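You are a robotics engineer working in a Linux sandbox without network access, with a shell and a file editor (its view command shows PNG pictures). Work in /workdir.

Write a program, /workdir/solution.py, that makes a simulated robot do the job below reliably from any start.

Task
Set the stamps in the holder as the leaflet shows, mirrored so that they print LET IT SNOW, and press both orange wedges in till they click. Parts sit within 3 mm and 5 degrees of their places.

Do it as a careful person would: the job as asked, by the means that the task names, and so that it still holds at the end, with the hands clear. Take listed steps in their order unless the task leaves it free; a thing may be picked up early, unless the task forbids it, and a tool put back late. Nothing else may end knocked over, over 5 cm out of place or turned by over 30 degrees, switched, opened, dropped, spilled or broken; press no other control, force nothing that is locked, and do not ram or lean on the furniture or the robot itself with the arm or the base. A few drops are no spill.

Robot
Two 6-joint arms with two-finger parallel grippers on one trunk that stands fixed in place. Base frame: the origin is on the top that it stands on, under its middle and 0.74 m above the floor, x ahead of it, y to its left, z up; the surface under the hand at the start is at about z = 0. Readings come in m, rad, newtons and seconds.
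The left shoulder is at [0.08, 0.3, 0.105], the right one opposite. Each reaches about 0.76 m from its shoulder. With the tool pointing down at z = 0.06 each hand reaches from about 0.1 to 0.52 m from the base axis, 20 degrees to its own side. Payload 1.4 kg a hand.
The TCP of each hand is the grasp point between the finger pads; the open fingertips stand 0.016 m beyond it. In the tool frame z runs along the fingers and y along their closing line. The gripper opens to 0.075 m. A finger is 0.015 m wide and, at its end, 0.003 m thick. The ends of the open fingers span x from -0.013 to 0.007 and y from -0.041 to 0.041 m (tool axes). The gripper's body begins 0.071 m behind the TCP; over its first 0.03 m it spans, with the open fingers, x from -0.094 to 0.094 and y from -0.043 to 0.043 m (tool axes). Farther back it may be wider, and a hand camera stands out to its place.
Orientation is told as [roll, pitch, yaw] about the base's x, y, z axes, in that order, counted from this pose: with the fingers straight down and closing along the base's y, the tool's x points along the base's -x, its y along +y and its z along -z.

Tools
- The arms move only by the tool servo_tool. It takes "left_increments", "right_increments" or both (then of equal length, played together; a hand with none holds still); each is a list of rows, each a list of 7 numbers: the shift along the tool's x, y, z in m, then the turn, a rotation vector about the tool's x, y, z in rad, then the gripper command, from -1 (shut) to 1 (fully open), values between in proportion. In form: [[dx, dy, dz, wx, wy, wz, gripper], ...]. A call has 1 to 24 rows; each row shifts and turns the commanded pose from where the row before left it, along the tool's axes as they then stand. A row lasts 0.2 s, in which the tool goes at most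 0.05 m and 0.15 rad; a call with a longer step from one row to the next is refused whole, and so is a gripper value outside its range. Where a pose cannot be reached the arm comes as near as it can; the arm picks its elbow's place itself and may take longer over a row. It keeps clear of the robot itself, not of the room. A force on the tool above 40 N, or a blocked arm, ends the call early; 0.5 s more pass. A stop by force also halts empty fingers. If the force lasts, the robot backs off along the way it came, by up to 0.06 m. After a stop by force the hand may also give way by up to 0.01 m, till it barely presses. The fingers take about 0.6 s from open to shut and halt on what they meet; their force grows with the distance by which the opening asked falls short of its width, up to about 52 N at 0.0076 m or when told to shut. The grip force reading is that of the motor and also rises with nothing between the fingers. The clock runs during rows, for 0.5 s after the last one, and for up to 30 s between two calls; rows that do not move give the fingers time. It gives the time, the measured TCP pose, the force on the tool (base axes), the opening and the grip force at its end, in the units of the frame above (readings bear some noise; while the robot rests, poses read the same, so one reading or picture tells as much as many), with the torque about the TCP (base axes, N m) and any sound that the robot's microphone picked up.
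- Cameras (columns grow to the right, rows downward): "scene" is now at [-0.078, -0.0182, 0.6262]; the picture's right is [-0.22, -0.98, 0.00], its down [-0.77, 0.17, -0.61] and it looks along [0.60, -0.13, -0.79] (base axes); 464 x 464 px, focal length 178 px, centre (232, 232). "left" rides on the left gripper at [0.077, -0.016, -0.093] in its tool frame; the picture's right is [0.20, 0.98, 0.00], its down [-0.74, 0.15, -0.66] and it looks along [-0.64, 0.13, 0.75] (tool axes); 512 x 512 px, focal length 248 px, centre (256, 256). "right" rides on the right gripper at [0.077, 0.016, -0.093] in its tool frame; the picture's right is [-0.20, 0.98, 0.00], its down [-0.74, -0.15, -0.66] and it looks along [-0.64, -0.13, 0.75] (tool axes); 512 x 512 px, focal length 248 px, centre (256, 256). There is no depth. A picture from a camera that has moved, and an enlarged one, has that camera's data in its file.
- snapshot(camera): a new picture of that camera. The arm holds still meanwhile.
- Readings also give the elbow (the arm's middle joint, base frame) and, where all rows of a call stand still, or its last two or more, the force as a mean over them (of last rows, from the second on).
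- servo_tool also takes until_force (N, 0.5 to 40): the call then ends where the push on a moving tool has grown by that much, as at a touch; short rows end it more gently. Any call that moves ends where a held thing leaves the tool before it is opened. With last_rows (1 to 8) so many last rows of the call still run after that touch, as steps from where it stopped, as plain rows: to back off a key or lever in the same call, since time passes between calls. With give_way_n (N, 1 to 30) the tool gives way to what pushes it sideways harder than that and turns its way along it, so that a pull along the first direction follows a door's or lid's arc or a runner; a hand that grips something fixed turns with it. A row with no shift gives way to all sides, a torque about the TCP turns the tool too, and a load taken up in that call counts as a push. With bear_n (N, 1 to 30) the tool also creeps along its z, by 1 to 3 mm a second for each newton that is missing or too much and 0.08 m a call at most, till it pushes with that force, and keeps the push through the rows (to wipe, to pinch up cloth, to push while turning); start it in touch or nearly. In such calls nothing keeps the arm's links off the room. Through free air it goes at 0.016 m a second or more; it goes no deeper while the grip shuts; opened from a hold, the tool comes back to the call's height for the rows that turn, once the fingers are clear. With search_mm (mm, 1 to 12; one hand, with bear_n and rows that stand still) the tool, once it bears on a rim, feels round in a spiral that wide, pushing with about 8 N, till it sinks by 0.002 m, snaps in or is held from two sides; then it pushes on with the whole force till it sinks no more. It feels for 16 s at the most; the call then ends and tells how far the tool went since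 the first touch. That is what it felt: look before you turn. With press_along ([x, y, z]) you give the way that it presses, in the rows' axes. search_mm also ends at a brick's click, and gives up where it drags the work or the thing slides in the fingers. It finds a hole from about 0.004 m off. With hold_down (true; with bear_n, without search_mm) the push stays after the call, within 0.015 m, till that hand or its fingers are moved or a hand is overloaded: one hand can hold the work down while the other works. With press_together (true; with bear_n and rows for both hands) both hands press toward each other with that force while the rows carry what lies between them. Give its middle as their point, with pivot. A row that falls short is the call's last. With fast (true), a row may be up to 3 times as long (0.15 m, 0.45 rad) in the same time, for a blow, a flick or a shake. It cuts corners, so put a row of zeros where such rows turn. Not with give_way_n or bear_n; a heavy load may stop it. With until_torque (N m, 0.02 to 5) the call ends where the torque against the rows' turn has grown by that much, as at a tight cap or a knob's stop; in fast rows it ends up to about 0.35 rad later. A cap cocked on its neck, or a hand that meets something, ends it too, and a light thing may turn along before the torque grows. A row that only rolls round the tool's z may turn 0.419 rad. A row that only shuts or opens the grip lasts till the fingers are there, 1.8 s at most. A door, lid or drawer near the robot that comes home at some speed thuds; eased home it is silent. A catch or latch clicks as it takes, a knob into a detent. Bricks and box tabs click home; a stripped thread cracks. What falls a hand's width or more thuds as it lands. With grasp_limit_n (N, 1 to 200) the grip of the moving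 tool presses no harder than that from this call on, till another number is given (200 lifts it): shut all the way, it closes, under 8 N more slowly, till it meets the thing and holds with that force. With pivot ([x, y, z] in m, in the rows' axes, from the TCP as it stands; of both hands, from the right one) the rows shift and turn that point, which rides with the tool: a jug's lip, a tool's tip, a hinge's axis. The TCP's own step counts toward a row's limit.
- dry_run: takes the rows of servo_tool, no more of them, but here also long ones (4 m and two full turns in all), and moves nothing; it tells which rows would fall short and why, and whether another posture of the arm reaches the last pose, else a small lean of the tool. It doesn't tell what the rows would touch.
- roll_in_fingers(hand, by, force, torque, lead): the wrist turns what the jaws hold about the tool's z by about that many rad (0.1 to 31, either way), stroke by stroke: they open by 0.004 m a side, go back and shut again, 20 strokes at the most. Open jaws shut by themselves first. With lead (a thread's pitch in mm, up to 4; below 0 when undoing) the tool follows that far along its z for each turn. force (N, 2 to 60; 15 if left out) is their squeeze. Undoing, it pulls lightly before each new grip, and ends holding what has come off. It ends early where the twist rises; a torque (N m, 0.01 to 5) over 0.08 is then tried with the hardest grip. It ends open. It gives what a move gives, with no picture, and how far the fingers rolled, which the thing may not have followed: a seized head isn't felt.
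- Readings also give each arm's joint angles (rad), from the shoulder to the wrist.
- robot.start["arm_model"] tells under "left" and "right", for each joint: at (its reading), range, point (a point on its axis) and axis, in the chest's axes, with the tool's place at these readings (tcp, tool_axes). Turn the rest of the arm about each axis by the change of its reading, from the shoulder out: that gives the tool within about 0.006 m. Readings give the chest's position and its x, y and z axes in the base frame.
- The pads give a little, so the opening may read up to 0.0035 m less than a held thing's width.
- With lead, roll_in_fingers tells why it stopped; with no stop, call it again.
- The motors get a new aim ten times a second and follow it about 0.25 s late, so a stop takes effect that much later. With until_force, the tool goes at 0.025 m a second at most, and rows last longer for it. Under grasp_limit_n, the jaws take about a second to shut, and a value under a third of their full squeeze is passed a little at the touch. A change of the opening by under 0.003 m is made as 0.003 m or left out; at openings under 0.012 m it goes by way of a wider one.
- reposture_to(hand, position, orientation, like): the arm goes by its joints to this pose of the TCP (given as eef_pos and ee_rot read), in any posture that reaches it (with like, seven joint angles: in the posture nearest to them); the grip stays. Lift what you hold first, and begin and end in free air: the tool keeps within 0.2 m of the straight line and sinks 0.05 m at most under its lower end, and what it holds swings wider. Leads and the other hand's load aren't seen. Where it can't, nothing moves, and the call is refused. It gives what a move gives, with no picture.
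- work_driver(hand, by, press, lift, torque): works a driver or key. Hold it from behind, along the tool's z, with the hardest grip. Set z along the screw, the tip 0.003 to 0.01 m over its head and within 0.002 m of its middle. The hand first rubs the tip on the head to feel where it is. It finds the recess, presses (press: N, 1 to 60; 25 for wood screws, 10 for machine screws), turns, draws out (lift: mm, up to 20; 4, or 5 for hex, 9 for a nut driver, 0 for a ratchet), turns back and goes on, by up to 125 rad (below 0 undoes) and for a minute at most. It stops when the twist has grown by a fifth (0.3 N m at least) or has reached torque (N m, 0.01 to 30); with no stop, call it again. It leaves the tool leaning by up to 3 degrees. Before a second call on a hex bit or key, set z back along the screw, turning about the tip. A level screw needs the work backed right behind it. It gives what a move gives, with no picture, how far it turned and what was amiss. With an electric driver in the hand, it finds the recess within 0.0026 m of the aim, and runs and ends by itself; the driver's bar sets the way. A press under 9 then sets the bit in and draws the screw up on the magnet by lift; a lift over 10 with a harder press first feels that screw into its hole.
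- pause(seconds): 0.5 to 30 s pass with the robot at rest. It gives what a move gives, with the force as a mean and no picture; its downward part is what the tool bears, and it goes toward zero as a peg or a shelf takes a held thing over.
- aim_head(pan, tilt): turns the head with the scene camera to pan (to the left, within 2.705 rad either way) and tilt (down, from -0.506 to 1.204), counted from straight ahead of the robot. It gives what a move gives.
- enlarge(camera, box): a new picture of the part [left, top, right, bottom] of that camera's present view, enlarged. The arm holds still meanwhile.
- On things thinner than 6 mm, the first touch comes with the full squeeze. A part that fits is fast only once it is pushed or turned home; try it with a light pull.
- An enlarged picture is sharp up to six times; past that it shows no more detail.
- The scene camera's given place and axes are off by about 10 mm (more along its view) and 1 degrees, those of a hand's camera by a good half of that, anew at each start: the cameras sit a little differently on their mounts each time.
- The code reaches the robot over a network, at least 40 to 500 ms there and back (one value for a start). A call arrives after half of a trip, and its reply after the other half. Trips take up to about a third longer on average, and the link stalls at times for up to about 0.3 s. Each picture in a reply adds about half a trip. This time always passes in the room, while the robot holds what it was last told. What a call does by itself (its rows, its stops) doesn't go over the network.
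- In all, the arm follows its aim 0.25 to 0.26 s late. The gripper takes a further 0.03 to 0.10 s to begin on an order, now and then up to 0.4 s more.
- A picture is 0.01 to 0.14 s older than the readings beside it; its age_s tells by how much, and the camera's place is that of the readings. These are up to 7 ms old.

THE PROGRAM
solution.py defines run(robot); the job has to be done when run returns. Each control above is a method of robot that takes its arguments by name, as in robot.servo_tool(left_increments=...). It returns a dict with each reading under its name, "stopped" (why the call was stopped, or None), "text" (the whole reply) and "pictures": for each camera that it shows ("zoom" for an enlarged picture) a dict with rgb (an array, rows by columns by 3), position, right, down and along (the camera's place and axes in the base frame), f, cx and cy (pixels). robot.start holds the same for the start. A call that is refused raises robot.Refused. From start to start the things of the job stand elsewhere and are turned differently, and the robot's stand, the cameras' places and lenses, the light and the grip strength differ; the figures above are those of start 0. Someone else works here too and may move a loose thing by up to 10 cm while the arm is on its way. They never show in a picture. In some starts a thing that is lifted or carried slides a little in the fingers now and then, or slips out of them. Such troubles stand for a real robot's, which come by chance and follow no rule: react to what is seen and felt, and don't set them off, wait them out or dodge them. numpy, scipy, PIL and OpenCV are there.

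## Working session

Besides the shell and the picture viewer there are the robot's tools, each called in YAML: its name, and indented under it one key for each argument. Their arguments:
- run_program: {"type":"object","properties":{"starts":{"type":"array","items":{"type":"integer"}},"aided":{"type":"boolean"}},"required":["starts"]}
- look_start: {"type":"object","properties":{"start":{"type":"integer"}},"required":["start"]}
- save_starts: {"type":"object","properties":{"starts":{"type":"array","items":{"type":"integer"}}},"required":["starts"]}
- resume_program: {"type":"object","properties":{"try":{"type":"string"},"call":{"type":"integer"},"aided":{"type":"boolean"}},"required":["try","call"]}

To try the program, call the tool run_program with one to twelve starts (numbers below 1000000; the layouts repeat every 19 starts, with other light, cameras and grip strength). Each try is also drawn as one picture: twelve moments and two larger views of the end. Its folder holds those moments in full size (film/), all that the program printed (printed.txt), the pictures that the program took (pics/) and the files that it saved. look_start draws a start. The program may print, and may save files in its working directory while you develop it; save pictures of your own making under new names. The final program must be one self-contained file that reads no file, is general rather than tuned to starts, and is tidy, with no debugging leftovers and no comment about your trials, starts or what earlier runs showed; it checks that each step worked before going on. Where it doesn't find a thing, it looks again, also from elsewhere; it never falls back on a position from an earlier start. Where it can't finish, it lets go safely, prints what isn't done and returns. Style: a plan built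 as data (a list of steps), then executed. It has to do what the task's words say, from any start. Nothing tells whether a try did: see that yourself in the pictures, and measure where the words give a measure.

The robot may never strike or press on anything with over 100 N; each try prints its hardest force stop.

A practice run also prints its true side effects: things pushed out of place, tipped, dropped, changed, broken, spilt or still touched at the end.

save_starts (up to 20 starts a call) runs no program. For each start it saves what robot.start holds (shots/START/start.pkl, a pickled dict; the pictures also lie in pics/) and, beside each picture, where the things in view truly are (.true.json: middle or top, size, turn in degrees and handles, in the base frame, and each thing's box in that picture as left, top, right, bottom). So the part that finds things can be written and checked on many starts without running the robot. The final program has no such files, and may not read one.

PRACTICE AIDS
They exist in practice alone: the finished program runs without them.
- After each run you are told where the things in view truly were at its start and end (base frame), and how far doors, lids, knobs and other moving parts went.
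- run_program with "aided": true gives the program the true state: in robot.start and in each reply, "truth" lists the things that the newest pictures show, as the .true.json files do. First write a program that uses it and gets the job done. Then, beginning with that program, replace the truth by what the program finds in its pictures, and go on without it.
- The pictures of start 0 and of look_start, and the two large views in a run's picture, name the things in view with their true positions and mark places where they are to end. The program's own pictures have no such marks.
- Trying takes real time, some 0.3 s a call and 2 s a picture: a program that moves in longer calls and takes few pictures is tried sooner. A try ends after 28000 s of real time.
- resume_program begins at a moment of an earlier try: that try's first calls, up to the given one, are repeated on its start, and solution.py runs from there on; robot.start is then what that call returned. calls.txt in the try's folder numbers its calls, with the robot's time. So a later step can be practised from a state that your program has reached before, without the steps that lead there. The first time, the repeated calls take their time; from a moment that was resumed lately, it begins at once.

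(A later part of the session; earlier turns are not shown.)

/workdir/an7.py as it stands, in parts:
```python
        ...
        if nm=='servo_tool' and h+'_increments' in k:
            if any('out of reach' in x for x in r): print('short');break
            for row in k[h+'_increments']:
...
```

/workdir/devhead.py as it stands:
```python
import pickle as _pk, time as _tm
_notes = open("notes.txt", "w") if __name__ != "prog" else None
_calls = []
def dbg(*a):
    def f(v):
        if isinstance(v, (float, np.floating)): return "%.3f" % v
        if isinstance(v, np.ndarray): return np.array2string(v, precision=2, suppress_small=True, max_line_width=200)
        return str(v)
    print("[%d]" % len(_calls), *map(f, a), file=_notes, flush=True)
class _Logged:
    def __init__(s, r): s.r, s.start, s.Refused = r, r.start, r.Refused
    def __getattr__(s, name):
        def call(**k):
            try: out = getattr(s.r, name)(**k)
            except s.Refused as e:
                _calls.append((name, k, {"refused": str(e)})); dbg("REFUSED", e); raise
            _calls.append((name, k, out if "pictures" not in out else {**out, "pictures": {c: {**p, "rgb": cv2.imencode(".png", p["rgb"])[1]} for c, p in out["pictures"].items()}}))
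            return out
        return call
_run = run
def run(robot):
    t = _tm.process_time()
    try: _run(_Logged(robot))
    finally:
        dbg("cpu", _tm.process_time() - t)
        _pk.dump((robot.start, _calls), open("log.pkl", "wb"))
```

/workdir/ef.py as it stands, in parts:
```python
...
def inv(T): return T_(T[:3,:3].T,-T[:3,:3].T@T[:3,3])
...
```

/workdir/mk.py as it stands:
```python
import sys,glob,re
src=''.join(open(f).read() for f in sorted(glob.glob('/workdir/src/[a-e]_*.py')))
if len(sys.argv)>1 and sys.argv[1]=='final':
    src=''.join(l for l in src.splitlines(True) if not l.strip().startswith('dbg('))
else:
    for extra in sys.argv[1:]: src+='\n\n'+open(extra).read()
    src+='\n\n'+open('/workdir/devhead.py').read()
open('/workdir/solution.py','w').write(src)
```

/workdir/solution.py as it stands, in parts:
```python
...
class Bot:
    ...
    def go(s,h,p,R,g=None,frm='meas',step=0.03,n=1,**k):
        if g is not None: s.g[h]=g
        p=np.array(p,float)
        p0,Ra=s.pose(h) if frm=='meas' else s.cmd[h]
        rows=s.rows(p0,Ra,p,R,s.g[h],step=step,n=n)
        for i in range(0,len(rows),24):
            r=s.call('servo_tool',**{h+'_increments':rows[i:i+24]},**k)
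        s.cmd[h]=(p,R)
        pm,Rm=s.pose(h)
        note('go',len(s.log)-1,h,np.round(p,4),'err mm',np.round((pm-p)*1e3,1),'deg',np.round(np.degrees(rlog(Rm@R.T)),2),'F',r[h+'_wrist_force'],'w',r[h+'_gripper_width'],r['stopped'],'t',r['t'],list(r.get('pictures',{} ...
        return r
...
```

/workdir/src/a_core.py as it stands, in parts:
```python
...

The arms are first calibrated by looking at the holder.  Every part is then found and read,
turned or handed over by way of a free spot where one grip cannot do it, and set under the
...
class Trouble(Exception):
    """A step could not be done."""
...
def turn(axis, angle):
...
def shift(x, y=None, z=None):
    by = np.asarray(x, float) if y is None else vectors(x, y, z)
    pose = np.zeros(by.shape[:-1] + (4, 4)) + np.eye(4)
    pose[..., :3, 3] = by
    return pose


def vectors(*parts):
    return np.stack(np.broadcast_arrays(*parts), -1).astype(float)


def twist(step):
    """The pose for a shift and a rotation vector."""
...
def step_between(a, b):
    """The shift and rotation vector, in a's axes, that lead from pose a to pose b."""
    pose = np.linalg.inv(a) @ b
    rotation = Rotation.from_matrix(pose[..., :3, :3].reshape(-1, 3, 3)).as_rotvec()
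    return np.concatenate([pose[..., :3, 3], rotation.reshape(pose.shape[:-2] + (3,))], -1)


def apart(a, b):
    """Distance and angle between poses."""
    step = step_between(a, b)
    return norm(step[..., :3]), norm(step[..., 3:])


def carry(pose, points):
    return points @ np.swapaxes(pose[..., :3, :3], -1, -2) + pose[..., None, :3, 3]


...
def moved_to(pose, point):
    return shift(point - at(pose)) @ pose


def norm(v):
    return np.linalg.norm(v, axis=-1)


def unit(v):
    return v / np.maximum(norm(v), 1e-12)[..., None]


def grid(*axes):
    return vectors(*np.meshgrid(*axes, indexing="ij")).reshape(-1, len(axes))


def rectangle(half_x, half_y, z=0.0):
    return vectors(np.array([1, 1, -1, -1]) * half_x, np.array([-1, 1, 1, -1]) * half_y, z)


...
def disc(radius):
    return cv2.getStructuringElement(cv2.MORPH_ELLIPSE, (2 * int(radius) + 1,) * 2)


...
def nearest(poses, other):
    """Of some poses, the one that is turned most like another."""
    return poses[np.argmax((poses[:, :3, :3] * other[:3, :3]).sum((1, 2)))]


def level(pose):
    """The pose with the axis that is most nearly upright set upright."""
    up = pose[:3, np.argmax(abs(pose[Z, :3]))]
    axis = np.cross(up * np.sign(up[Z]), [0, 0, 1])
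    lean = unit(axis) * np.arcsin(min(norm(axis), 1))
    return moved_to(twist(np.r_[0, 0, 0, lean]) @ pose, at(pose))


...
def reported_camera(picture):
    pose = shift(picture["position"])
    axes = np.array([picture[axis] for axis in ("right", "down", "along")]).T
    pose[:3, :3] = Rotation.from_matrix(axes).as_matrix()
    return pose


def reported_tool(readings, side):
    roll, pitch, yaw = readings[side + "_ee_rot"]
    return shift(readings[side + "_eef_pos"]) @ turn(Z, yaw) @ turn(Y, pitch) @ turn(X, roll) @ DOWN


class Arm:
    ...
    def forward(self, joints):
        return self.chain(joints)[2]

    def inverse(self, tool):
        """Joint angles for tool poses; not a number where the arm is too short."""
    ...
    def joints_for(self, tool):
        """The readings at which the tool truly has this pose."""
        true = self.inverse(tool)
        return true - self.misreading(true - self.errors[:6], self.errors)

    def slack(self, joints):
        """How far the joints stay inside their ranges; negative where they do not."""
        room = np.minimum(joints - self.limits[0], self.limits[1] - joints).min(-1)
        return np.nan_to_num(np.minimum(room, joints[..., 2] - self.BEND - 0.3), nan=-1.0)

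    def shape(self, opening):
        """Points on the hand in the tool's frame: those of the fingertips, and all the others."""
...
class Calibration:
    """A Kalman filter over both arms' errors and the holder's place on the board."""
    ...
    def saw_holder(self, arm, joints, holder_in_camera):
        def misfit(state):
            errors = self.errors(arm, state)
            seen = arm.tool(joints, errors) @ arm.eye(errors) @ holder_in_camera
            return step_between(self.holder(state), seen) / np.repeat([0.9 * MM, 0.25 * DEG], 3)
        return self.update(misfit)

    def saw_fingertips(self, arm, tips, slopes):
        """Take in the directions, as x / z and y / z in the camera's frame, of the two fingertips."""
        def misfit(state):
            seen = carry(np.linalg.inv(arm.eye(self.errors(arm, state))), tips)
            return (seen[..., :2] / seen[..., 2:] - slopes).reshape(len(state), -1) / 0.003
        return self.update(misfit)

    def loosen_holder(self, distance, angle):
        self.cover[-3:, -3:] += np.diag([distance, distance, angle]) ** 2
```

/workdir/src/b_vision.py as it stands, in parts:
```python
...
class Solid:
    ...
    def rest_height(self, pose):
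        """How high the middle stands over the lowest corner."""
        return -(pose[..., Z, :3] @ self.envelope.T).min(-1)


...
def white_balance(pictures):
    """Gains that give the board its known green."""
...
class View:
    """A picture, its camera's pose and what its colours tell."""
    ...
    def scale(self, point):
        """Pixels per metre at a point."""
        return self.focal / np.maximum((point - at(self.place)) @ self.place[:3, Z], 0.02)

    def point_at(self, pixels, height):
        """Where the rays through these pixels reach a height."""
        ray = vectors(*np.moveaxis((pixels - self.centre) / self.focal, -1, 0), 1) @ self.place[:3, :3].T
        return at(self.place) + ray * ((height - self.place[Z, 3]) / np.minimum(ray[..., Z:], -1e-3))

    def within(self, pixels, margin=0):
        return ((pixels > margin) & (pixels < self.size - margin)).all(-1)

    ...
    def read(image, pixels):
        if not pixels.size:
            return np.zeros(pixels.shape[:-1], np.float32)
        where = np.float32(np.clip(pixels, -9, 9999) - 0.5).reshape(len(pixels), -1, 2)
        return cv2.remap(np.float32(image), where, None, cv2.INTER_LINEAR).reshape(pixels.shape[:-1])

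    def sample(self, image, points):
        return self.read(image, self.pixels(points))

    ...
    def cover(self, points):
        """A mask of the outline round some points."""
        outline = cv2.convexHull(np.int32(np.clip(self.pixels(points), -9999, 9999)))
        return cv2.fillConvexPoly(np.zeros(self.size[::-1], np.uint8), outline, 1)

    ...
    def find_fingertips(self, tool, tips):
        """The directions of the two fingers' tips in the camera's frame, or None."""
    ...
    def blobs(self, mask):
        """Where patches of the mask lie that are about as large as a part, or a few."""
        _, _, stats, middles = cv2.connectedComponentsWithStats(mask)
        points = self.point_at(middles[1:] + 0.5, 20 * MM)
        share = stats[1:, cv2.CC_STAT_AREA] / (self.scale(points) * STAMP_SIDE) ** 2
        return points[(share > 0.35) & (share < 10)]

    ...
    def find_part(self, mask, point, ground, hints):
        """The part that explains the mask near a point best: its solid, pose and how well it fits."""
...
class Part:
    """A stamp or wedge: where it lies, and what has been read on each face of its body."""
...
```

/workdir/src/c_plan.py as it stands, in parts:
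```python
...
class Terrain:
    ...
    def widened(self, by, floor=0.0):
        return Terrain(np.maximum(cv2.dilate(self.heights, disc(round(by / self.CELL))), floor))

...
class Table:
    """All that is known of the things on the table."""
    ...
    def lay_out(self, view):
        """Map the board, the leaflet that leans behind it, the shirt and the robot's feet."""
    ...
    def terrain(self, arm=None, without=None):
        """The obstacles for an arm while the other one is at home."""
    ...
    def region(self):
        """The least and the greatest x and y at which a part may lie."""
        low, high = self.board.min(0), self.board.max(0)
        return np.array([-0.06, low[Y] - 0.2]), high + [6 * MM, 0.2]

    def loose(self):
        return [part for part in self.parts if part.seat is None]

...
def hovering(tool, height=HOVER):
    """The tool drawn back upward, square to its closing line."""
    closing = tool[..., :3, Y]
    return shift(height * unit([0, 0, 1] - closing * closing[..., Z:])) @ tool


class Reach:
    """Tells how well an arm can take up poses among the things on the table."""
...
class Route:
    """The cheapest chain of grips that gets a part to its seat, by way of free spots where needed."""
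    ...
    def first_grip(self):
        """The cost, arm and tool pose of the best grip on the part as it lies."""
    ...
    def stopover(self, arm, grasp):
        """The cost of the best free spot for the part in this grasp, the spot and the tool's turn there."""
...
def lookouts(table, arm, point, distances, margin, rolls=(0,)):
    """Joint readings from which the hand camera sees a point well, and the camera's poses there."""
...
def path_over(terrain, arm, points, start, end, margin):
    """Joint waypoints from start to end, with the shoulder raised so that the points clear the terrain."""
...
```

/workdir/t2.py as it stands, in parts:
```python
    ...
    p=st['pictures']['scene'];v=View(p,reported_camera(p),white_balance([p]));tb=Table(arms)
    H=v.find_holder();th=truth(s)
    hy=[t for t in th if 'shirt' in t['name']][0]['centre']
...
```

View /workdir/pics/a.png

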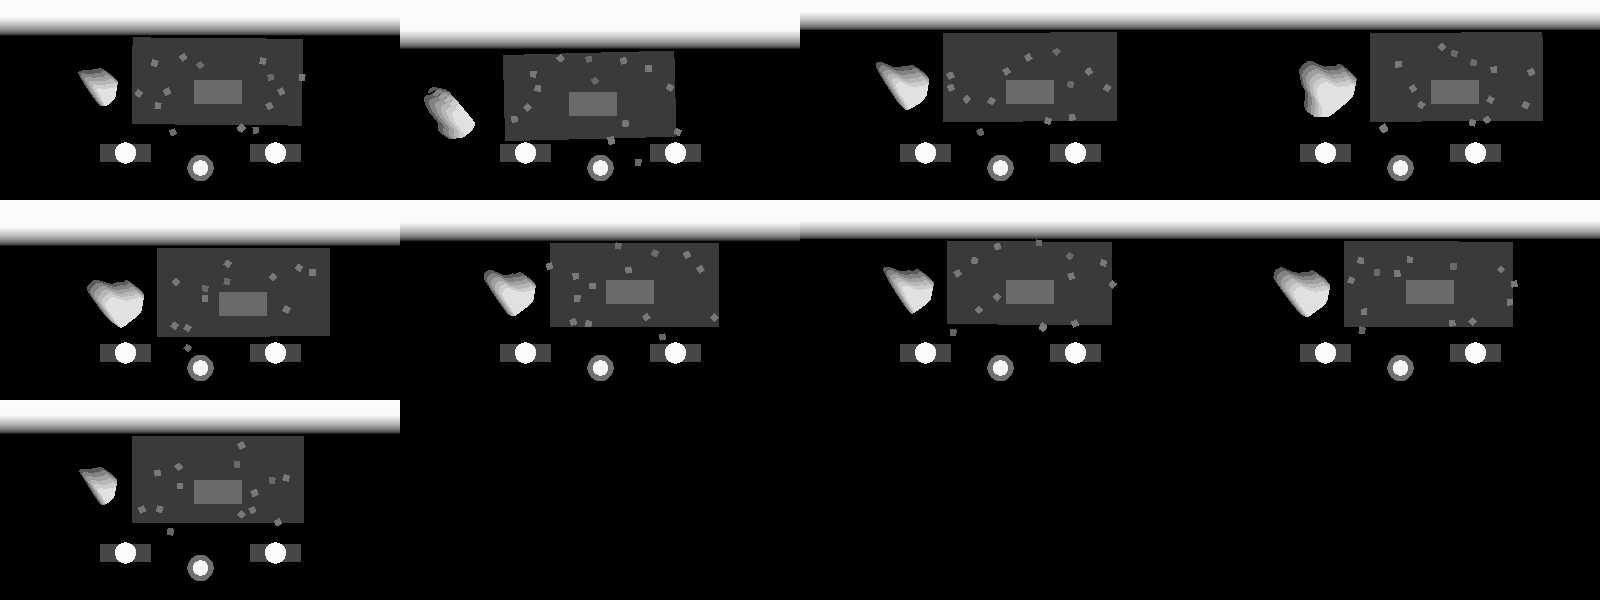

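```bash
cd /workdir/src && cat > d_work.py <<'E'
# ---------------------------------------------------------------------------- moving and looking

class Mishap(Exception):
    """A move did not go as planned; the step may be tried again."""


class Body:
    """The robot's arms and cameras, in true poses."""

    FULLY_OPEN = 75 * MM

    def __init__(self, robot):
        self.robot, start = robot, robot.start
        self.arms = [Arm(side, start) for side in ("right", "left")]
        self.table = Table(self.arms)
        self.joints = {arm: arm.inverse(reported_tool(start, arm.side)) for arm in self.arms}
        self.opening = {arm: self.FULLY_OPEN for arm in self.arms}
        self.lenses, self.gains = dict(start["pictures"]), {}
        self.scene_error = np.eye(4)
        self.readings, self.clicks = start, 0
        self.held, self.grasp, self.active = None, None, None

    def tool(self, arm):
        return arm.tool(self.joints[arm])

    def width(self, arm):
        return self.readings[arm.side + "_gripper_width"]

    def play(self, arm, rows, **options):
        grip = 2 * self.opening[arm] / self.FULLY_OPEN - 1
        for first in range(0, len(rows), 24):
            increments = [[*map(float, row), grip] for row in rows[first:first + 24]]
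            try:
                reply = self.robot.servo_tool(**{arm.side + "_increments": increments}, **options)
            except self.robot.Refused as refusal:
                raise Mishap(f"a move was refused: {refusal}") from None
            self.readings = reply
            self.joints[arm] = arm.inverse(reported_tool(reply, arm.side))
            self.clicks += "click" in reply["text"].lower()
            dbg("  play", arm.side, len(increments), "t", reply["t"], at(self.tool(arm)) * 1e3, "F", reply[arm.side + "_wrist_force"], "w", self.width(arm), reply["stopped"] or "", [l for l in reply["text"].split("\n") if l[:5] not in ("left_", "right", "chest", "head ", "left ") and l[:2] != "t:" or "reach" in l] or "")
            if reply["stopped"] or "out of reach" in reply["text"]:
                raise Mishap(reply["stopped"] or "a pose was out of reach")

    def follow(self, arm, waypoints, pace=0.04, **options):
        """Drive through joint waypoints in as few rows as the pace allows; a repeated one is a halt."""
        rows, here = [], self.joints[arm]
        for leg in np.split(waypoints, np.flatnonzero((np.diff(waypoints, axis=0) == 0).all(1)) + 1):
            leg = np.vstack([here, leg])
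            distance, angle = apart(arm.forward(leg[:-1]), arm.forward(leg[1:]))
            effort = np.maximum.reduce([distance / pace, angle / 0.13, abs(np.diff(leg, axis=0)).max(1) / 0.2])
            run = np.r_[0, np.cumsum(effort + 1e-9)]
            where = np.linspace(0, run[-1], int(run[-1]) + 2)
            poses = arm.forward(vectors(*(np.interp(where, run, joint) for joint in leg.T)))
            rows += [*step_between(poses[:-1], poses[1:]), np.zeros(6)]
            here = leg[-1]
        self.play(arm, rows, **options)

    def straight(self, arm, start, end):
        """Joint waypoints along a straight line, ending with a halt."""
        joints = arm.joints_for(start @ twist(np.r_[np.linspace(0, 1, 7)[1:], 1][:, None] * step_between(start, end)))
        if (arm.slack(joints) < -0.03).any():
            raise Mishap("a pose is out of reach")
        return joints

    def move(self, arm, *tools, pace=0.012, tolerance=np.inf, **options):
        """Go straight from pose to pose, and correct the last one till it is within the tolerance."""
        poses = [self.tool(arm), *tools]
        self.follow(arm, np.vstack([self.straight(arm, a, b) for a, b in zip(poses, tools)])[:-1], pace, **options)
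        for _ in range(3):
            distance, angle = apart(self.tool(arm), tools[-1])
            dbg("  off", step_between(tools[-1], self.tool(arm)) / np.repeat([MM, DEG], 3))
            if distance > 8 * MM and np.isfinite(tolerance):
                raise Mishap("the hand fell short")
            if max(distance, angle * 0.06) < tolerance:
                break
            self.follow(arm, arm.joints_for(tools[-1])[None], pace)

    def travel(self, arm, joints, margin=12 * MM):
        """Go over everything on the table to these joint readings, once the other arm is at home."""
        if self.active not in (None, arm):
            self.go_home(self.active)
        self.active = arm
        points = np.vstack(arm.shape(max(self.opening[arm], OPENING)))
        if self.held:
            points = np.vstack([points, carry(np.linalg.inv(self.grasp), self.held.solid.envelope)])
        skyline = self.table.terrain(arm, self.held).widened(margin + 2 * MM, SKYLINE)
        self.follow(arm, path_over(skyline, arm, points, self.joints[arm], joints, margin))
        if apart(arm.forward(self.joints[arm]), arm.forward(joints))[0] > 20 * MM:
            raise Mishap("the arm fell short")

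    def go_home(self, arm):
        self.active = None
        self.travel(arm, arm.home, 30 * MM)
        self.active = None

    def set_fingers(self, arm, opening):
        self.opening[arm] = opening
        self.play(arm, np.zeros((1, 6)))

    def look(self, arm=None, around=None):
        """A picture from a hand's camera or else the scene's, enlarged round some points if they are given."""
        camera = arm.side if arm else "scene"
        if around is None:
            picture = self.lenses[camera] = self.robot.snapshot(camera=camera)["pictures"][camera]
        else:
            lens = self.lenses[camera]
            size = len(lens["rgb"])
            place = self.tool(arm) @ arm.eye() if arm else reported_camera(lens) @ self.scene_error
            local = carry(np.linalg.inv(place), around)
            pixels = size / 2 + lens["f"] * local[:, :2] / np.maximum(local[:, 2:], 0.02)
            side = int(np.clip(np.ptp(pixels, axis=0).max(), size / 6, size - 2))
            left, top = (int(v) for v in np.clip((pixels.min(0) + pixels.max(0) - side) / 2, 0, size - side))
            picture = self.robot.enlarge(camera=camera, box=[left, top, left + side, top + side])["pictures"]["zoom"]
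        if self.gains.get(camera) is None:
            self.gains[camera] = white_balance([picture])
        place = reported_camera(picture)
        if arm:
            self.joints[arm] = arm.inverse(place @ np.linalg.inv(arm.mount))
        gains = self.gains[camera]
        return View(picture, self.tool(arm) @ arm.eye() if arm else place @ self.scene_error,
                    np.ones(3, np.float32) if gains is None else gains)


class Finder(Body):
    """Finds the holder and the parts, and calibrates the arms."""

    def clear_the_view(self):
        for arm in self.arms:
            self.go_home(arm)

    def holder_from_above(self):
        """The holder's pose and the close picture that shows it; the head looks round for it if need be."""
        for pan in (None, 0.0, -0.5, 0.5):
            if pan is not None:
                self.robot.aim_head(pan=pan, tilt=0.95)
            rough = self.look().find_holder()
            if rough is not None:
                view = self.look(around=carry(rough, 1.4 * rectangle(*HOLDER_HALF)))
                holder = view.find_holder()
                if holder is not None:
                    arrows = carry(holder @ HALF_TURNS, grid([38.5, 40.5], [-2, 0, 2], [0]) * MM)
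                    return holder @ HALF_TURNS[view.sample(view.red_ink, arrows).sum(1).argmax()], view
        raise Trouble("the holder is not in sight")

    def find_holder(self):
        holder, view = self.holder_from_above()
        self.calibration = Calibration(self.arms, moved_to(holder, view.point_at(view.pixels(at(holder)), HOLDER_TOP)))
        self.table.holder = self.calibration.holder()
        self.align_scene(holder, view)

    def align_scene(self, holder, view):
        """Correct the scene camera's pose so that it sees the holder where it is, and map the table."""
        self.scene_error = self.scene_error @ np.linalg.inv(view.place) @ self.table.holder @ np.linalg.inv(holder) @ view.place
        dbg("scene error", step_between(np.eye(4), self.scene_error) / np.repeat([MM, DEG], 3))
        self.table.lay_out(self.look())

    def calibrate(self, side):
        """Look at the holder from postures that differ as much as can be."""
        arm = next(arm for arm in self.arms if arm.side == side)
        holder = self.table.holder
        joints, cameras = lookouts(self.table, arm, at(holder), [0.22, 0.29, 0.36], 40 * MM, np.array([-20, 0, 20]) * DEG)
        corners = carry(np.linalg.inv(cameras), carry(holder, rectangle(*HOLDER_HALF)))
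        slopes = corners[..., :2] / corners[..., 2:]
        framed = (abs(slopes) < 0.88).all((1, 2)) & (slopes[..., Y] < 0.12).all(1)
        steep = unit(at(cameras) - at(holder))[:, Z] > 0.55
        joints = joints[framed & steep]
        if not len(joints):
            raise Trouble(f"the {side} camera cannot get the holder in view")
        tips = vectors(FINGERTIP[X], np.array([-1, 1]) * (self.FULLY_OPEN / 2 + FINGERTIP[Y]), FINGERTIP[Z])
        novelty = 9 - norm(joints - np.median(joints, 0))
        good, seen_tips = 0, []
        for _ in range(10):
            chosen = joints[novelty.argmax()]
            novelty = np.minimum(novelty, norm((joints - chosen) * [1, 1, 1, 1, 1, 0.5]))
            try:
                self.travel(arm, chosen, 35 * MM)
            except Mishap:
                continue
            view = self.look(arm)
            good += self.sight_holder(arm, view)
            seen_tips.append(view.find_fingertips(view.place @ np.linalg.inv(arm.eye()), tips))
            dbg("tips", None if seen_tips[-1] is None else seen_tips[-1].ravel() * 1e3)
            if good == 6:
                break
        if good < 3:
            raise Trouble(f"the {side} arm could not be calibrated")
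        seen_tips = [slopes for slopes in seen_tips if slopes is not None]
        dbg("before tips", arm.errors / np.r_[[DEG] * 10, [MM] * 3, [DEG] * 3])
        if seen_tips:
            self.calibration.saw_fingertips(arm, tips, np.median(seen_tips, 0))
        dbg("errors", arm.errors / np.r_[[DEG] * 10, [MM] * 3, [DEG] * 3], at(self.table.holder) * 1e3)
        self.opening[arm] = OPENING
        self.go_home(arm)

    def sight_holder(self, arm, view):
        """Take a view of the whole holder into the calibration."""
        holder = view.find_holder()
        if holder is None:
            return False
        holder = np.linalg.inv(view.place) @ nearest(holder @ HALF_TURNS, self.table.holder)
        taken = self.calibration.saw_holder(arm, self.joints[arm], holder)
        if not taken and apart(view.place @ holder, self.table.holder)[0] > 12 * MM:
            self.calibration.loosen_holder(0.1, 0.5)
            taken = self.calibration.saw_holder(arm, self.joints[arm], holder)
        self.move_holder(self.calibration.holder())
        return taken

    def move_holder(self, holder):
        for part in self.table.parts:
            if part.seat is not None:
                part.put(holder @ np.linalg.inv(self.table.holder) @ part.pose)
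        self.table.holder = holder

    def survey(self):
        """Find and read all the parts."""
        self.align_scene(*self.holder_from_above())
        self.search(lambda: len(self.table.parts) >= sum(len(row) + 1 for row in ROWS))
        dbg("parts", [(part.name, (at(part.pose) * 1e3).round().tolist(), round(float(part.pose[Z, Z]), 2)) for part in self.table.parts])

    def search(self, done):
        """Look from above, then with the hands all over the table, till what is wanted has been found."""
        self.glance()
        self.follow_leads()
        if done():
            return
        if self.active:
            self.go_home(self.active)
            self.glance()
            self.follow_leads()
        low, high = self.table.region()
        spots = grid(np.arange(0.1, high[X], 0.18), np.arange(low[Y] + 0.1, high[Y], 0.18), [0.02])
        hidden_first = np.argsort(np.min([norm(spots[:, :2] - arm.base - [0.08, 0.08 * arm.outward]) for arm in self.arms], 0)
                                  + 0.5 * (spots[:, Y] > 0))
        for spot in spots[hidden_first]:
            if done():
                return
            view = self.visit(spot, [0.28, 0.36], [], wide=True)
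            if view:
                self.notice(view)
                self.follow_leads()

    def glance(self):
        """Note from above whatever looks like a part and is not known."""
        low, high = self.table.region()
        middle = (low[Y] + high[Y]) / 2
        for ys in ((low[Y] + 0.05, middle + 0.03), (middle - 0.03, high[Y] - 0.05)):
            self.notice(self.look(around=grid([0.05, high[X]], ys, [0.02])))

    def unexplained(self, view, parts):
        """The patches in a view that look like parts on the table, other than these."""
        low, high = self.table.region()
        pixels = grid(np.arange(view.size[1]), np.arange(view.size[0]))[:, ::-1] + 0.5
        points = view.point_at(pixels, 0.034)[:, :2]
        mask = view.parts & ((points > low) & (points < high)).all(1).reshape(view.parts.shape)
        mask &= 1 - view.cover(carry(self.table.holder @ shift(41 * MM, 0, 0), rectangle(7 * MM, 10 * MM)))
        for part in parts:
            if view.within(view.pixels(at(part.pose)), -100):
                mask &= 1 - view.cover(carry(part.pose, part.solid.envelope * 1.25))
        return mask

    def notice(self, view):
        table = self.table
        mask = self.unexplained(view, table.parts)
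        for point in view.blobs(cv2.morphologyEx(mask, cv2.MORPH_OPEN, disc(2))):
            known = [*table.leads, *table.dead_ends]
            if point[X] < table.board[:, X].max() + 8 * MM and all(norm(point - other) > 18 * MM for other in known):
                table.leads.append(point)
        dbg("leads", len(table.leads))

    def follow_leads(self):
        table = self.table
        while table.leads:
            lead = min(table.leads, key=lambda point: point[Y])
            looks, count = [], len(table.parts)
            for _ in range(3):
                view = self.visit(lead, [0.17, 0.22, 0.3], looks)
                if view is None:
                    break
                self.examine(view)
                if any(norm(at(part.pose) - lead) < 25 * MM for part in table.parts) or view.sample(view.parts, lead + 0.5 * STAMP_SOLID.corners).mean() < 0.1:
                    break
            if len(table.parts) <= count:
                table.dead_ends.append(lead)
            table.leads = [other for other in table.leads if other is not lead]

    def visit(self, point, distances, looks, faces=None, wide=False):
        """Take a picture of a point with a hand, from a new direction or one that shows certain faces."""
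        options = []
        for arm in self.arms:
            joints, cameras = lookouts(self.table, arm, point, distances, 18 * MM)
            away = unit(at(cameras) - point)
            costs = (3 * abs(away[:, Z] - 0.82) + 4 * norm(at(cameras) - point) + 0.5 * (arm is not self.active)
                     + 0.15 * abs(joints - self.joints[arm]).max(1, initial=0))
            for look in looks:
                costs += 4 * np.maximum(away @ look - 0.6, 0)
            if faces is not None:
                costs -= 3 * np.clip(away @ faces.T, 0, 0.7).sum(1)
            options += [(cost, arm, q, look) for cost, q, look in zip(costs, joints, away)]
        if not options:
            return None
        _, arm, joints, look = min(options, key=lambda option: option[0])
        looks.append(look)
        try:
            self.travel(arm, joints)
        except Mishap:
            self.recover()
            return None
        return self.look(arm, None if wide else point + 0.065 * np.vstack([np.eye(3), -np.eye(3)]))

    def examine(self, view):
        """Bring the list of loose parts up to date with a close picture; returns the parts that it shows."""
        table = self.table
        mask = self.unexplained(view, [part for part in table.parts if part.seat is not None])
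        rest, seen = mask.copy(), []
        for _ in range(6):
            _, thickness, _, pixel = cv2.minMaxLoc(cv2.distanceTransform(np.pad(rest, 1), cv2.DIST_L2, 3)[1:-1, 1:-1])
            point = view.point_at(np.array(pixel, float), 20 * MM)
            if thickness < 6 * MM * view.scale(point):
                break
            solid, pose, score = view.find_part(rest, point, table.support, table.loose())
            rest &= 1 - cv2.circle(0 * rest, pixel, int(thickness), 1, -1)
            dbg(" part?", "wedge" if solid is WEDGE_SOLID else "stamp", score, None if pose is None else at(pose) * 1e3)
            if score < 0.75 or not view.within(view.pixels(carry(pose, solid.corners)), 3).all():
                continue
            rest &= 1 - view.cover(carry(pose, solid.envelope * 1.1))
            mask &= 1 - view.cover(carry(pose, solid.envelope * 1.1))
            near = [part for part in table.loose() if part.solid is solid and norm(at(part.pose) - at(pose)) < 16 * MM]
            part = near[0] if near else Part(solid, pose)
            dbg("  moved", step_between(part.body, nearest(pose @ CUBE_TURNS, part.body)) / np.repeat([MM, DEG], 3) if near else "new")
            part.saw(view, pose)
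            dbg("  is", part.name, np.sort(part.match.ravel())[:-4:-1], "up", part.pose[Z, :3], "yaw", np.arctan2(part.pose[Y, X], part.pose[X, X]) / DEG - 90)
            table.parts += [] if near else [part]
            seen.append(part)
        for part in table.loose():
            points = carry(part.pose, 0.5 * part.solid.corners)
            if (part not in seen and view.within(view.pixels(points), 3).all()
                    and view.sample(mask | view.dark, points).mean() < 0.3):
                dbg("  gone", part.name)
                table.parts.remove(part)
        table.leads = [lead for lead in table.leads if all(norm(at(part.pose) - lead) > 12 * MM for part in seen)]
        return seen

    def recover(self):
        """Rise clear of whatever the hand has met."""
        arm = self.active
        if arm and self.tool(arm)[Z, 3] < 0.08:
            if not self.held:
                self.opening[arm] = OPENING
            try:
                self.move(arm, hovering(self.tool(arm), 30 * MM))
            except Mishap:
                self.follow(arm, self.joints[arm][None] - [0, 0.12, 0, 0, 0, 0])


E
cat > e_task.py <<'E'
# ---------------------------------------------------------------------------- the job

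def seat_of(row, place):
    """The pose, in the holder's frame, of the part at a place in a row, counted from the right."""
    y = -SLOT_HALF[Y] + (place + 0.5) * STAMP_SIDE
    if place < len(ROWS[row]):
        return shift(SLOT_X[row], y, STAMP_SIDE / 2 - SLOT_DEPTH)
    return shift(SLOT_X[row], (y - STAMP_SIDE / 2 + SLOT_HALF[Y]) / 2, WEDGE_SOLID.corners[:, Z].max() - SLOT_DEPTH)


class Worker(Finder):
    """Carries the parts to their seats."""

    GAP = 3 * MM

    def set_part(self, name, row, place):
        seat, part = seat_of(row, place), None
        for _ in range(14):
            try:
                if not self.held:
                    part = self.choose(name, part)
                    self.pick_up(Route(self.table, part, seat))
                if self.deliver(name, seat):
                    return
            except Mishap as mishap:
                dbg("MISHAP", mishap)
                self.recover()
        raise Trouble(f"{name} could not be set")

    def choose(self, name, last):
        """The part to take next: the one in work, else one with the right face, else one that is unread."""
        def candidates(wanted):
            return [part for part in self.table.loose() if part.name == wanted]

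        if last in candidates(name):
            return last
        for _ in range(2):
            for part in candidates(None):
                while not candidates(name) and part in candidates(None) and len(part.looks) < 2:
                    faces = (part.body @ FACES)[part.sight < 0.4, :3, Z]
                    view = self.visit(at(part.pose), [0.17, 0.22, 0.3], part.looks, faces)
                    if view is None:
                        break
                    self.examine(view)
            found = candidates(name) or (name != WEDGE and candidates(None))
            if found:
                return min(found, key=lambda part: norm(at(part.pose) - at(self.table.holder)))
            self.table.dead_ends = []
            self.search(lambda: candidates(name) or (name != WEDGE and candidates(None)))
        raise Trouble(f"{name} was not found")

    def pick_up(self, route):
        part = route.part
        cost, arm, tool = route.first_grip()
        dbg("PICK", part.name, arm.side, cost, at(tool) * 1e3, "tilt", np.arcsin(tool[Z, X]) / DEG)
        if not np.isfinite(cost):
            raise Trouble(f"{part.name or 'a stamp'} cannot be gripped where it lies")
        self.opening[arm] = OPENING
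        try:
            self.travel(arm, arm.joints_for(hovering(tool)))
        except Mishap:
            self.table.bans.append((arm, tool))
            raise
        expected, name = part.pose, part.name
        seen = self.examine(self.look(arm, at(expected) + 0.05 * np.vstack([np.eye(3), -np.eye(3)])))
        if part not in seen:
            if part in self.table.parts:
                self.table.parts.remove(part)
                self.table.leads.append(at(expected))
                self.follow_leads()
            raise Mishap("the part is not as it was")
        grasp = np.linalg.inv(expected) @ tool
        tool = part.pose @ grasp
        if part.name != name or apart(part.pose, expected)[1] > 12 * DEG or np.isinf(Reach(self.table, arm, part).cost(tool)):
            raise Mishap("the part needs another grip")
        try:
            self.move(arm, hovering(tool, 22 * MM), tolerance=1.5 * MM)
            self.move(arm, tool, pace=6 * MM, tolerance=1.2 * MM)
        except Mishap:
            self.table.bans.append((arm, tool))
            raise
        self.set_fingers(arm, 0)
        across = np.ptp(part.solid.envelope @ grasp[:3, Y])
        if not -4.5 * MM < self.width(arm) - across < 2 * MM:
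            self.set_fingers(arm, OPENING)
            raise Mishap("the grip missed")
        self.held, self.grasp, self.route = part, grasp, route
        part.looks = []
        self.move(arm, hovering(tool))

    def check_grasp(self, arm, view):
        """Measure how the part lies between the fingers."""
        part, tool = self.held, self.tool(arm)
        best = (None, 0)
        for x, z, tilt in grid([0, -4 * MM, 4 * MM], [0, 4 * MM], [0, -12 * DEG, 12 * DEG]):
            start = tool @ shift(x, 0, z) @ np.linalg.inv(self.grasp)
            start = moved_to(tool @ turn(Y, tilt) @ np.linalg.inv(self.grasp), at(start))
            pose, shares = view.fit(part.solid, start, [4 * MM, 0.5 * MM, 4 * MM, 0.3 * DEG, 8 * DEG, 0.3 * DEG],
                                    np.array([2.5, 1.5, 1, 1]) * MM, tool)
            score = shares[0] + 0.5 * shares[1]
            if score > best[1] + 0.05:
                best = (pose, score)
            if score > 1:
                break
        dbg("  grasp", best[1], step_between(np.linalg.inv(self.grasp), np.linalg.inv(tool) @ best[0]) / np.repeat([MM, DEG], 3))
        if best[1] > 0.6:
            self.grasp = np.linalg.inv(best[0]) @ tool
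        part.put(tool @ np.linalg.inv(self.grasp))

    def deliver(self, name, seat):
        """Take the held part to its seat if this grip allows, else to a free spot; true once it is seated."""
        arm, part = self.active, self.held
        if self.width(arm) < 10 * MM:
            self.held = None
            self.table.parts.remove(part)
            raise Mishap("the part slipped out")
        goal = self.route.goal(arm, self.grasp) if part.name == name else None
        if goal is None:
            self.put_down(arm, part)
            return False
        return self.insert(arm, part, np.linalg.inv(self.table.holder) @ goal)

    def put_down(self, arm, part):
        cost, spot, tool = self.route.stopover(arm, self.grasp)
        dbg("PUT", cost, spot, None if tool is None else np.arcsin(tool[Z, X]) / DEG)
        if spot is None:
            raise Trouble("there is no free spot to put a part down")

        def landing():
            pose = tool @ np.linalg.inv(self.grasp)
            return moved_to(pose, spot + [0, 0, part.solid.rest_height(pose)]) @ self.grasp

        self.travel(arm, arm.joints_for(hovering(landing())))
        self.check_grasp(arm, self.look(arm))
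        self.move(arm, hovering(landing(), 6 * MM), tolerance=1.5 * MM)
        self.move(arm, landing(), pace=3 * MM)
        self.let_go(arm)

    def let_go(self, arm):
        pose = level(self.tool(arm) @ np.linalg.inv(self.grasp))
        self.held.put(pose)
        self.held = None
        self.set_fingers(arm, OPENING)
        self.move(arm, hovering(self.tool(arm), 32 * MM))

    def sense(self, arm):
        """The holder's pose as the hand camera sees it from here, and the picture."""
        view = self.look(arm)
        holder, (share,) = view.fit(RIM, self.table.holder, np.repeat([3 * MM, 0.4 * DEG], 3),
                                    np.array([6, 3, 1.5, 0.8, 0.8]) * MM)
        dbg("  holder", share, step_between(self.table.holder, holder) / np.repeat([MM, DEG], 3))
        return holder, view

    def insert(self, arm, part, seat):
        entry = seat if part.name == WEDGE else shift(0, self.GAP, 0) @ seat
        self.travel(arm, arm.joints_for(hovering(self.table.holder @ entry @ self.grasp, 32 * MM)))
        holder, view = self.sense(arm)
        self.check_grasp(arm, view)
        poised = shift(0, 0, SLOT_DEPTH + 2.5 * MM) @ entry
        self.move(arm, holder @ shift(0, 0, 28 * MM) @ entry @ self.grasp, holder @ poised @ self.grasp, pace=6 * MM, tolerance=0.8 * MM)
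        for _ in range(4):
            holder, view = self.sense(arm)
            self.check_grasp(arm, view)
            off = step_between(holder @ poised, part.pose)
            dbg("  aim", off / np.repeat([MM, DEG], 3))
            if (abs(off) < np.array([0.6 * MM, 1.2 * MM, 1.5 * MM, 3 * DEG, 1.5 * DEG, 0.9 * DEG])).all():
                break
            self.move(arm, holder @ poised @ self.grasp, tolerance=0.6 * MM)
        self.move(arm, holder @ shift(0, 0, 4 * MM) @ entry @ self.grasp, pace=3 * MM)
        off = step_between(holder @ entry, self.tool(arm) @ np.linalg.inv(self.grasp))
        if off[Z] > 7 * MM:
            raise Mishap("the part stands on the rim")
        home = seat if part.name == WEDGE else shift(0, -0.7 * MM, 0) @ seat
        self.move(arm, holder @ shift(0, 0, 1.5 * MM) @ home @ self.grasp, holder @ shift(0, 0, -0.5 * MM) @ home @ self.grasp, pace=2 * MM)
        holder, view = self.sense(arm)
        self.check_grasp(arm, view)
        dbg("  seated", step_between(holder @ seat, part.pose) / np.repeat([MM, DEG], 3))
        self.let_go(arm)
        holder, view = self.sense(arm)
        part.put(self.table.holder @ seat)
        part.seat = seat
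        return True

    def press_wedge(self, row):
        top = self.table.holder @ seat_of(row, len(ROWS[row])) @ shift(0, 0, WEDGE_SOLID.corners[:, Z].max())
        tools = top @ (turn(Z, np.arange(4) * np.pi / 2)[:, None] @ turn(Y, np.array([0, -10, 10]) * DEG) @ GRIP).reshape(-1, 4, 4)
        wedge = min(self.table.parts, key=lambda part: norm(at(part.pose) - at(top)))
        costs = np.array([Reach(self.table, arm, wedge, 0).cost(tools) + 0.5 * (arm is not self.active) for arm in self.arms])
        dbg("PRESS", costs, self.clicks)
        which, best = np.unravel_index(costs.argmin(), costs.shape)
        arm, tool = self.arms[which], tools[best]
        self.opening[arm] = 0
        self.travel(arm, arm.joints_for(hovering(tool, 25 * MM)))
        holder, view = self.sense(arm)
        tool = holder @ np.linalg.inv(self.table.holder) @ tool
        self.move(arm, hovering(tool, 8 * MM), tolerance=0.8 * MM)
        for depth in range(-6, 12, 2):
            self.move(arm, hovering(tool, -depth * MM), pace=2 * MM)
            holder, view = self.sense(arm)
            dbg("  depth", depth, step_between(holder @ np.linalg.inv(self.table.holder) @ tools[best], self.tool(arm)) / np.repeat([MM, DEG], 3), self.clicks)
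            if abs(self.readings[arm.side + "_wrist_force"][2]) > 28:
                break
        self.move(arm, hovering(tool, 35 * MM))
        self.opening[arm] = OPENING

    def finish(self):
        if self.active:
            self.go_home(self.active)


def make_plan():
    """The job as a list of steps: what each achieves, the Worker's method and its arguments."""
    plan = [("clear the view", "clear_the_view", ()),
            ("find the holder", "find_holder", ()),
            ("calibrate the right arm", "calibrate", ("right",)),
            ("calibrate the left arm", "calibrate", ("left",)),
            ("find the parts", "survey", ())]
    for row, names in enumerate(ROWS):
        for place, name in enumerate([*names, WEDGE]):
            plan.append((f"set {name} in row {row + 1}", "set_part", (name, row, place)))
        plan.append((f"press the wedge of row {row + 1} home", "press_wedge", (row,)))
    return plan + [("withdraw the hands", "finish", ())]


def run(robot):
    worker, plan = Worker(robot), make_plan()
    for done, (_, method, arguments) in enumerate(plan):
        dbg("=====", plan[done][0])
        try:
            getattr(worker, method)(*arguments)
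        except (Trouble, Mishap) as trouble:
            print(f"Stopped: {trouble}. Not done: " + "; ".join(step[0] for step in plan[done:]))
            return
    print("Done.")
E
cd /workdir && cat > x_short.py <<'E'
_mp=make_plan
def make_plan(): return _mp()[:6]
E
python3 mk.py x_short.py && python3 -c "import ast;ast.parse(open('solution.py').read())" && pip list 2>/dev/null | grep -i -E "flake|lint|numpy|scipy|opencv"
```

```text
(no output)
```

run_program:
  starts: [8]

```text
start 8: the program ran to its end; ended at 221 s after 140 calls; force stops 0; side effects: none; picture: runs/007_start8/film.png
truly, at the start (base frame, m): letter l stamp middle [0.278, -0.018, 0.021], turned -90.0 degrees; letter e stamp middle [0.153, -0.35, 0.021], turned 114.0 degrees; letter t stamp middle [0.273, -0.326, 0.021], turned 153.0 degrees; snowflake peg stamp middle [0.214, 0.005, 0.021], turned 179.0 degrees; letter i stamp middle [0.155, -0.417, 0.021], turned -81.0 degrees; letter t stamp middle [0.297, 0.027, 0.021], turned -84.0 degrees; snowflake peg stamp middle [0.208, 0.081, 0.021], turned -163.0 degrees; letter s stamp middle [0.311, 0.122, 0.021], turned 30.0 degrees; letter n stamp middle [0.34, -0.463, 0.021], turned 67.0 degrees; letter o stamp middle [0.143, 0.102, 0.021], turned -147.0 degrees; letter w stamp middle [0.337, -0.294, 0.021], turned 165.0 degrees; snowflake peg stamp middle [0.223, -0.413, 0.021], turned 73.0 degrees; locking wedge middle [0.365, -0.174, 0.017], turned 136.0 degrees; locking wedge middle [0.388, -0.305, 0.017], turned -28.0 degrees; snowflake t-shirt middle [0.233, 0.329, 0.032], its own corners (two of the hem, then the upper outer ends) [[0.154, 0.325, 0.001], [0.226, 0.333, 0.001], [0.282, 0.231, 0.001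], [0.178, 0.406, 0.001]], the middle of its top edge [0.317, 0.306, 0.005], 20% lying open; stamp holder middle [0.255, -0.17, 0.018], turned -90.0 degrees
truly, at the end (base frame, m): letter l stamp middle [0.278, -0.23, 0.03], turned -89.0 degrees; letter e stamp middle [0.153, -0.35, 0.021], turned 114.0 degrees; letter t stamp middle [0.273, -0.326, 0.021], turned 153.0 degrees; snowflake peg stamp middle [0.214, 0.005, 0.021], turned 179.0 degrees; letter t stamp middle [0.297, 0.027, 0.021], turned -84.0 degrees; snowflake peg stamp middle [0.208, 0.081, 0.021], turned -163.0 degrees; letter s stamp middle [0.311, 0.122, 0.021], turned 30.0 degrees; letter n stamp middle [0.34, -0.463, 0.021], turned 67.0 degrees; letter o stamp middle [0.143, 0.102, 0.021], turned -147.0 degrees; letter w stamp middle [0.337, -0.294, 0.021], turned 165.0 degrees; snowflake peg stamp middle [0.223, -0.413, 0.021], turned 73.0 degrees; locking wedge middle [0.365, -0.174, 0.017], turned 136.0 degrees; locking wedge middle [0.388, -0.305, 0.017], turned -28.0 degrees; stamp holder middle [0.255, -0.17, 0.018], turned -90.0 degrees; green project board middle [0.295, -0.17, 0.004], turned -90.0 degrees; greeting leaflet middle [0.57, -0.17, 0.133], turned -90.0 degrees
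Done.
```

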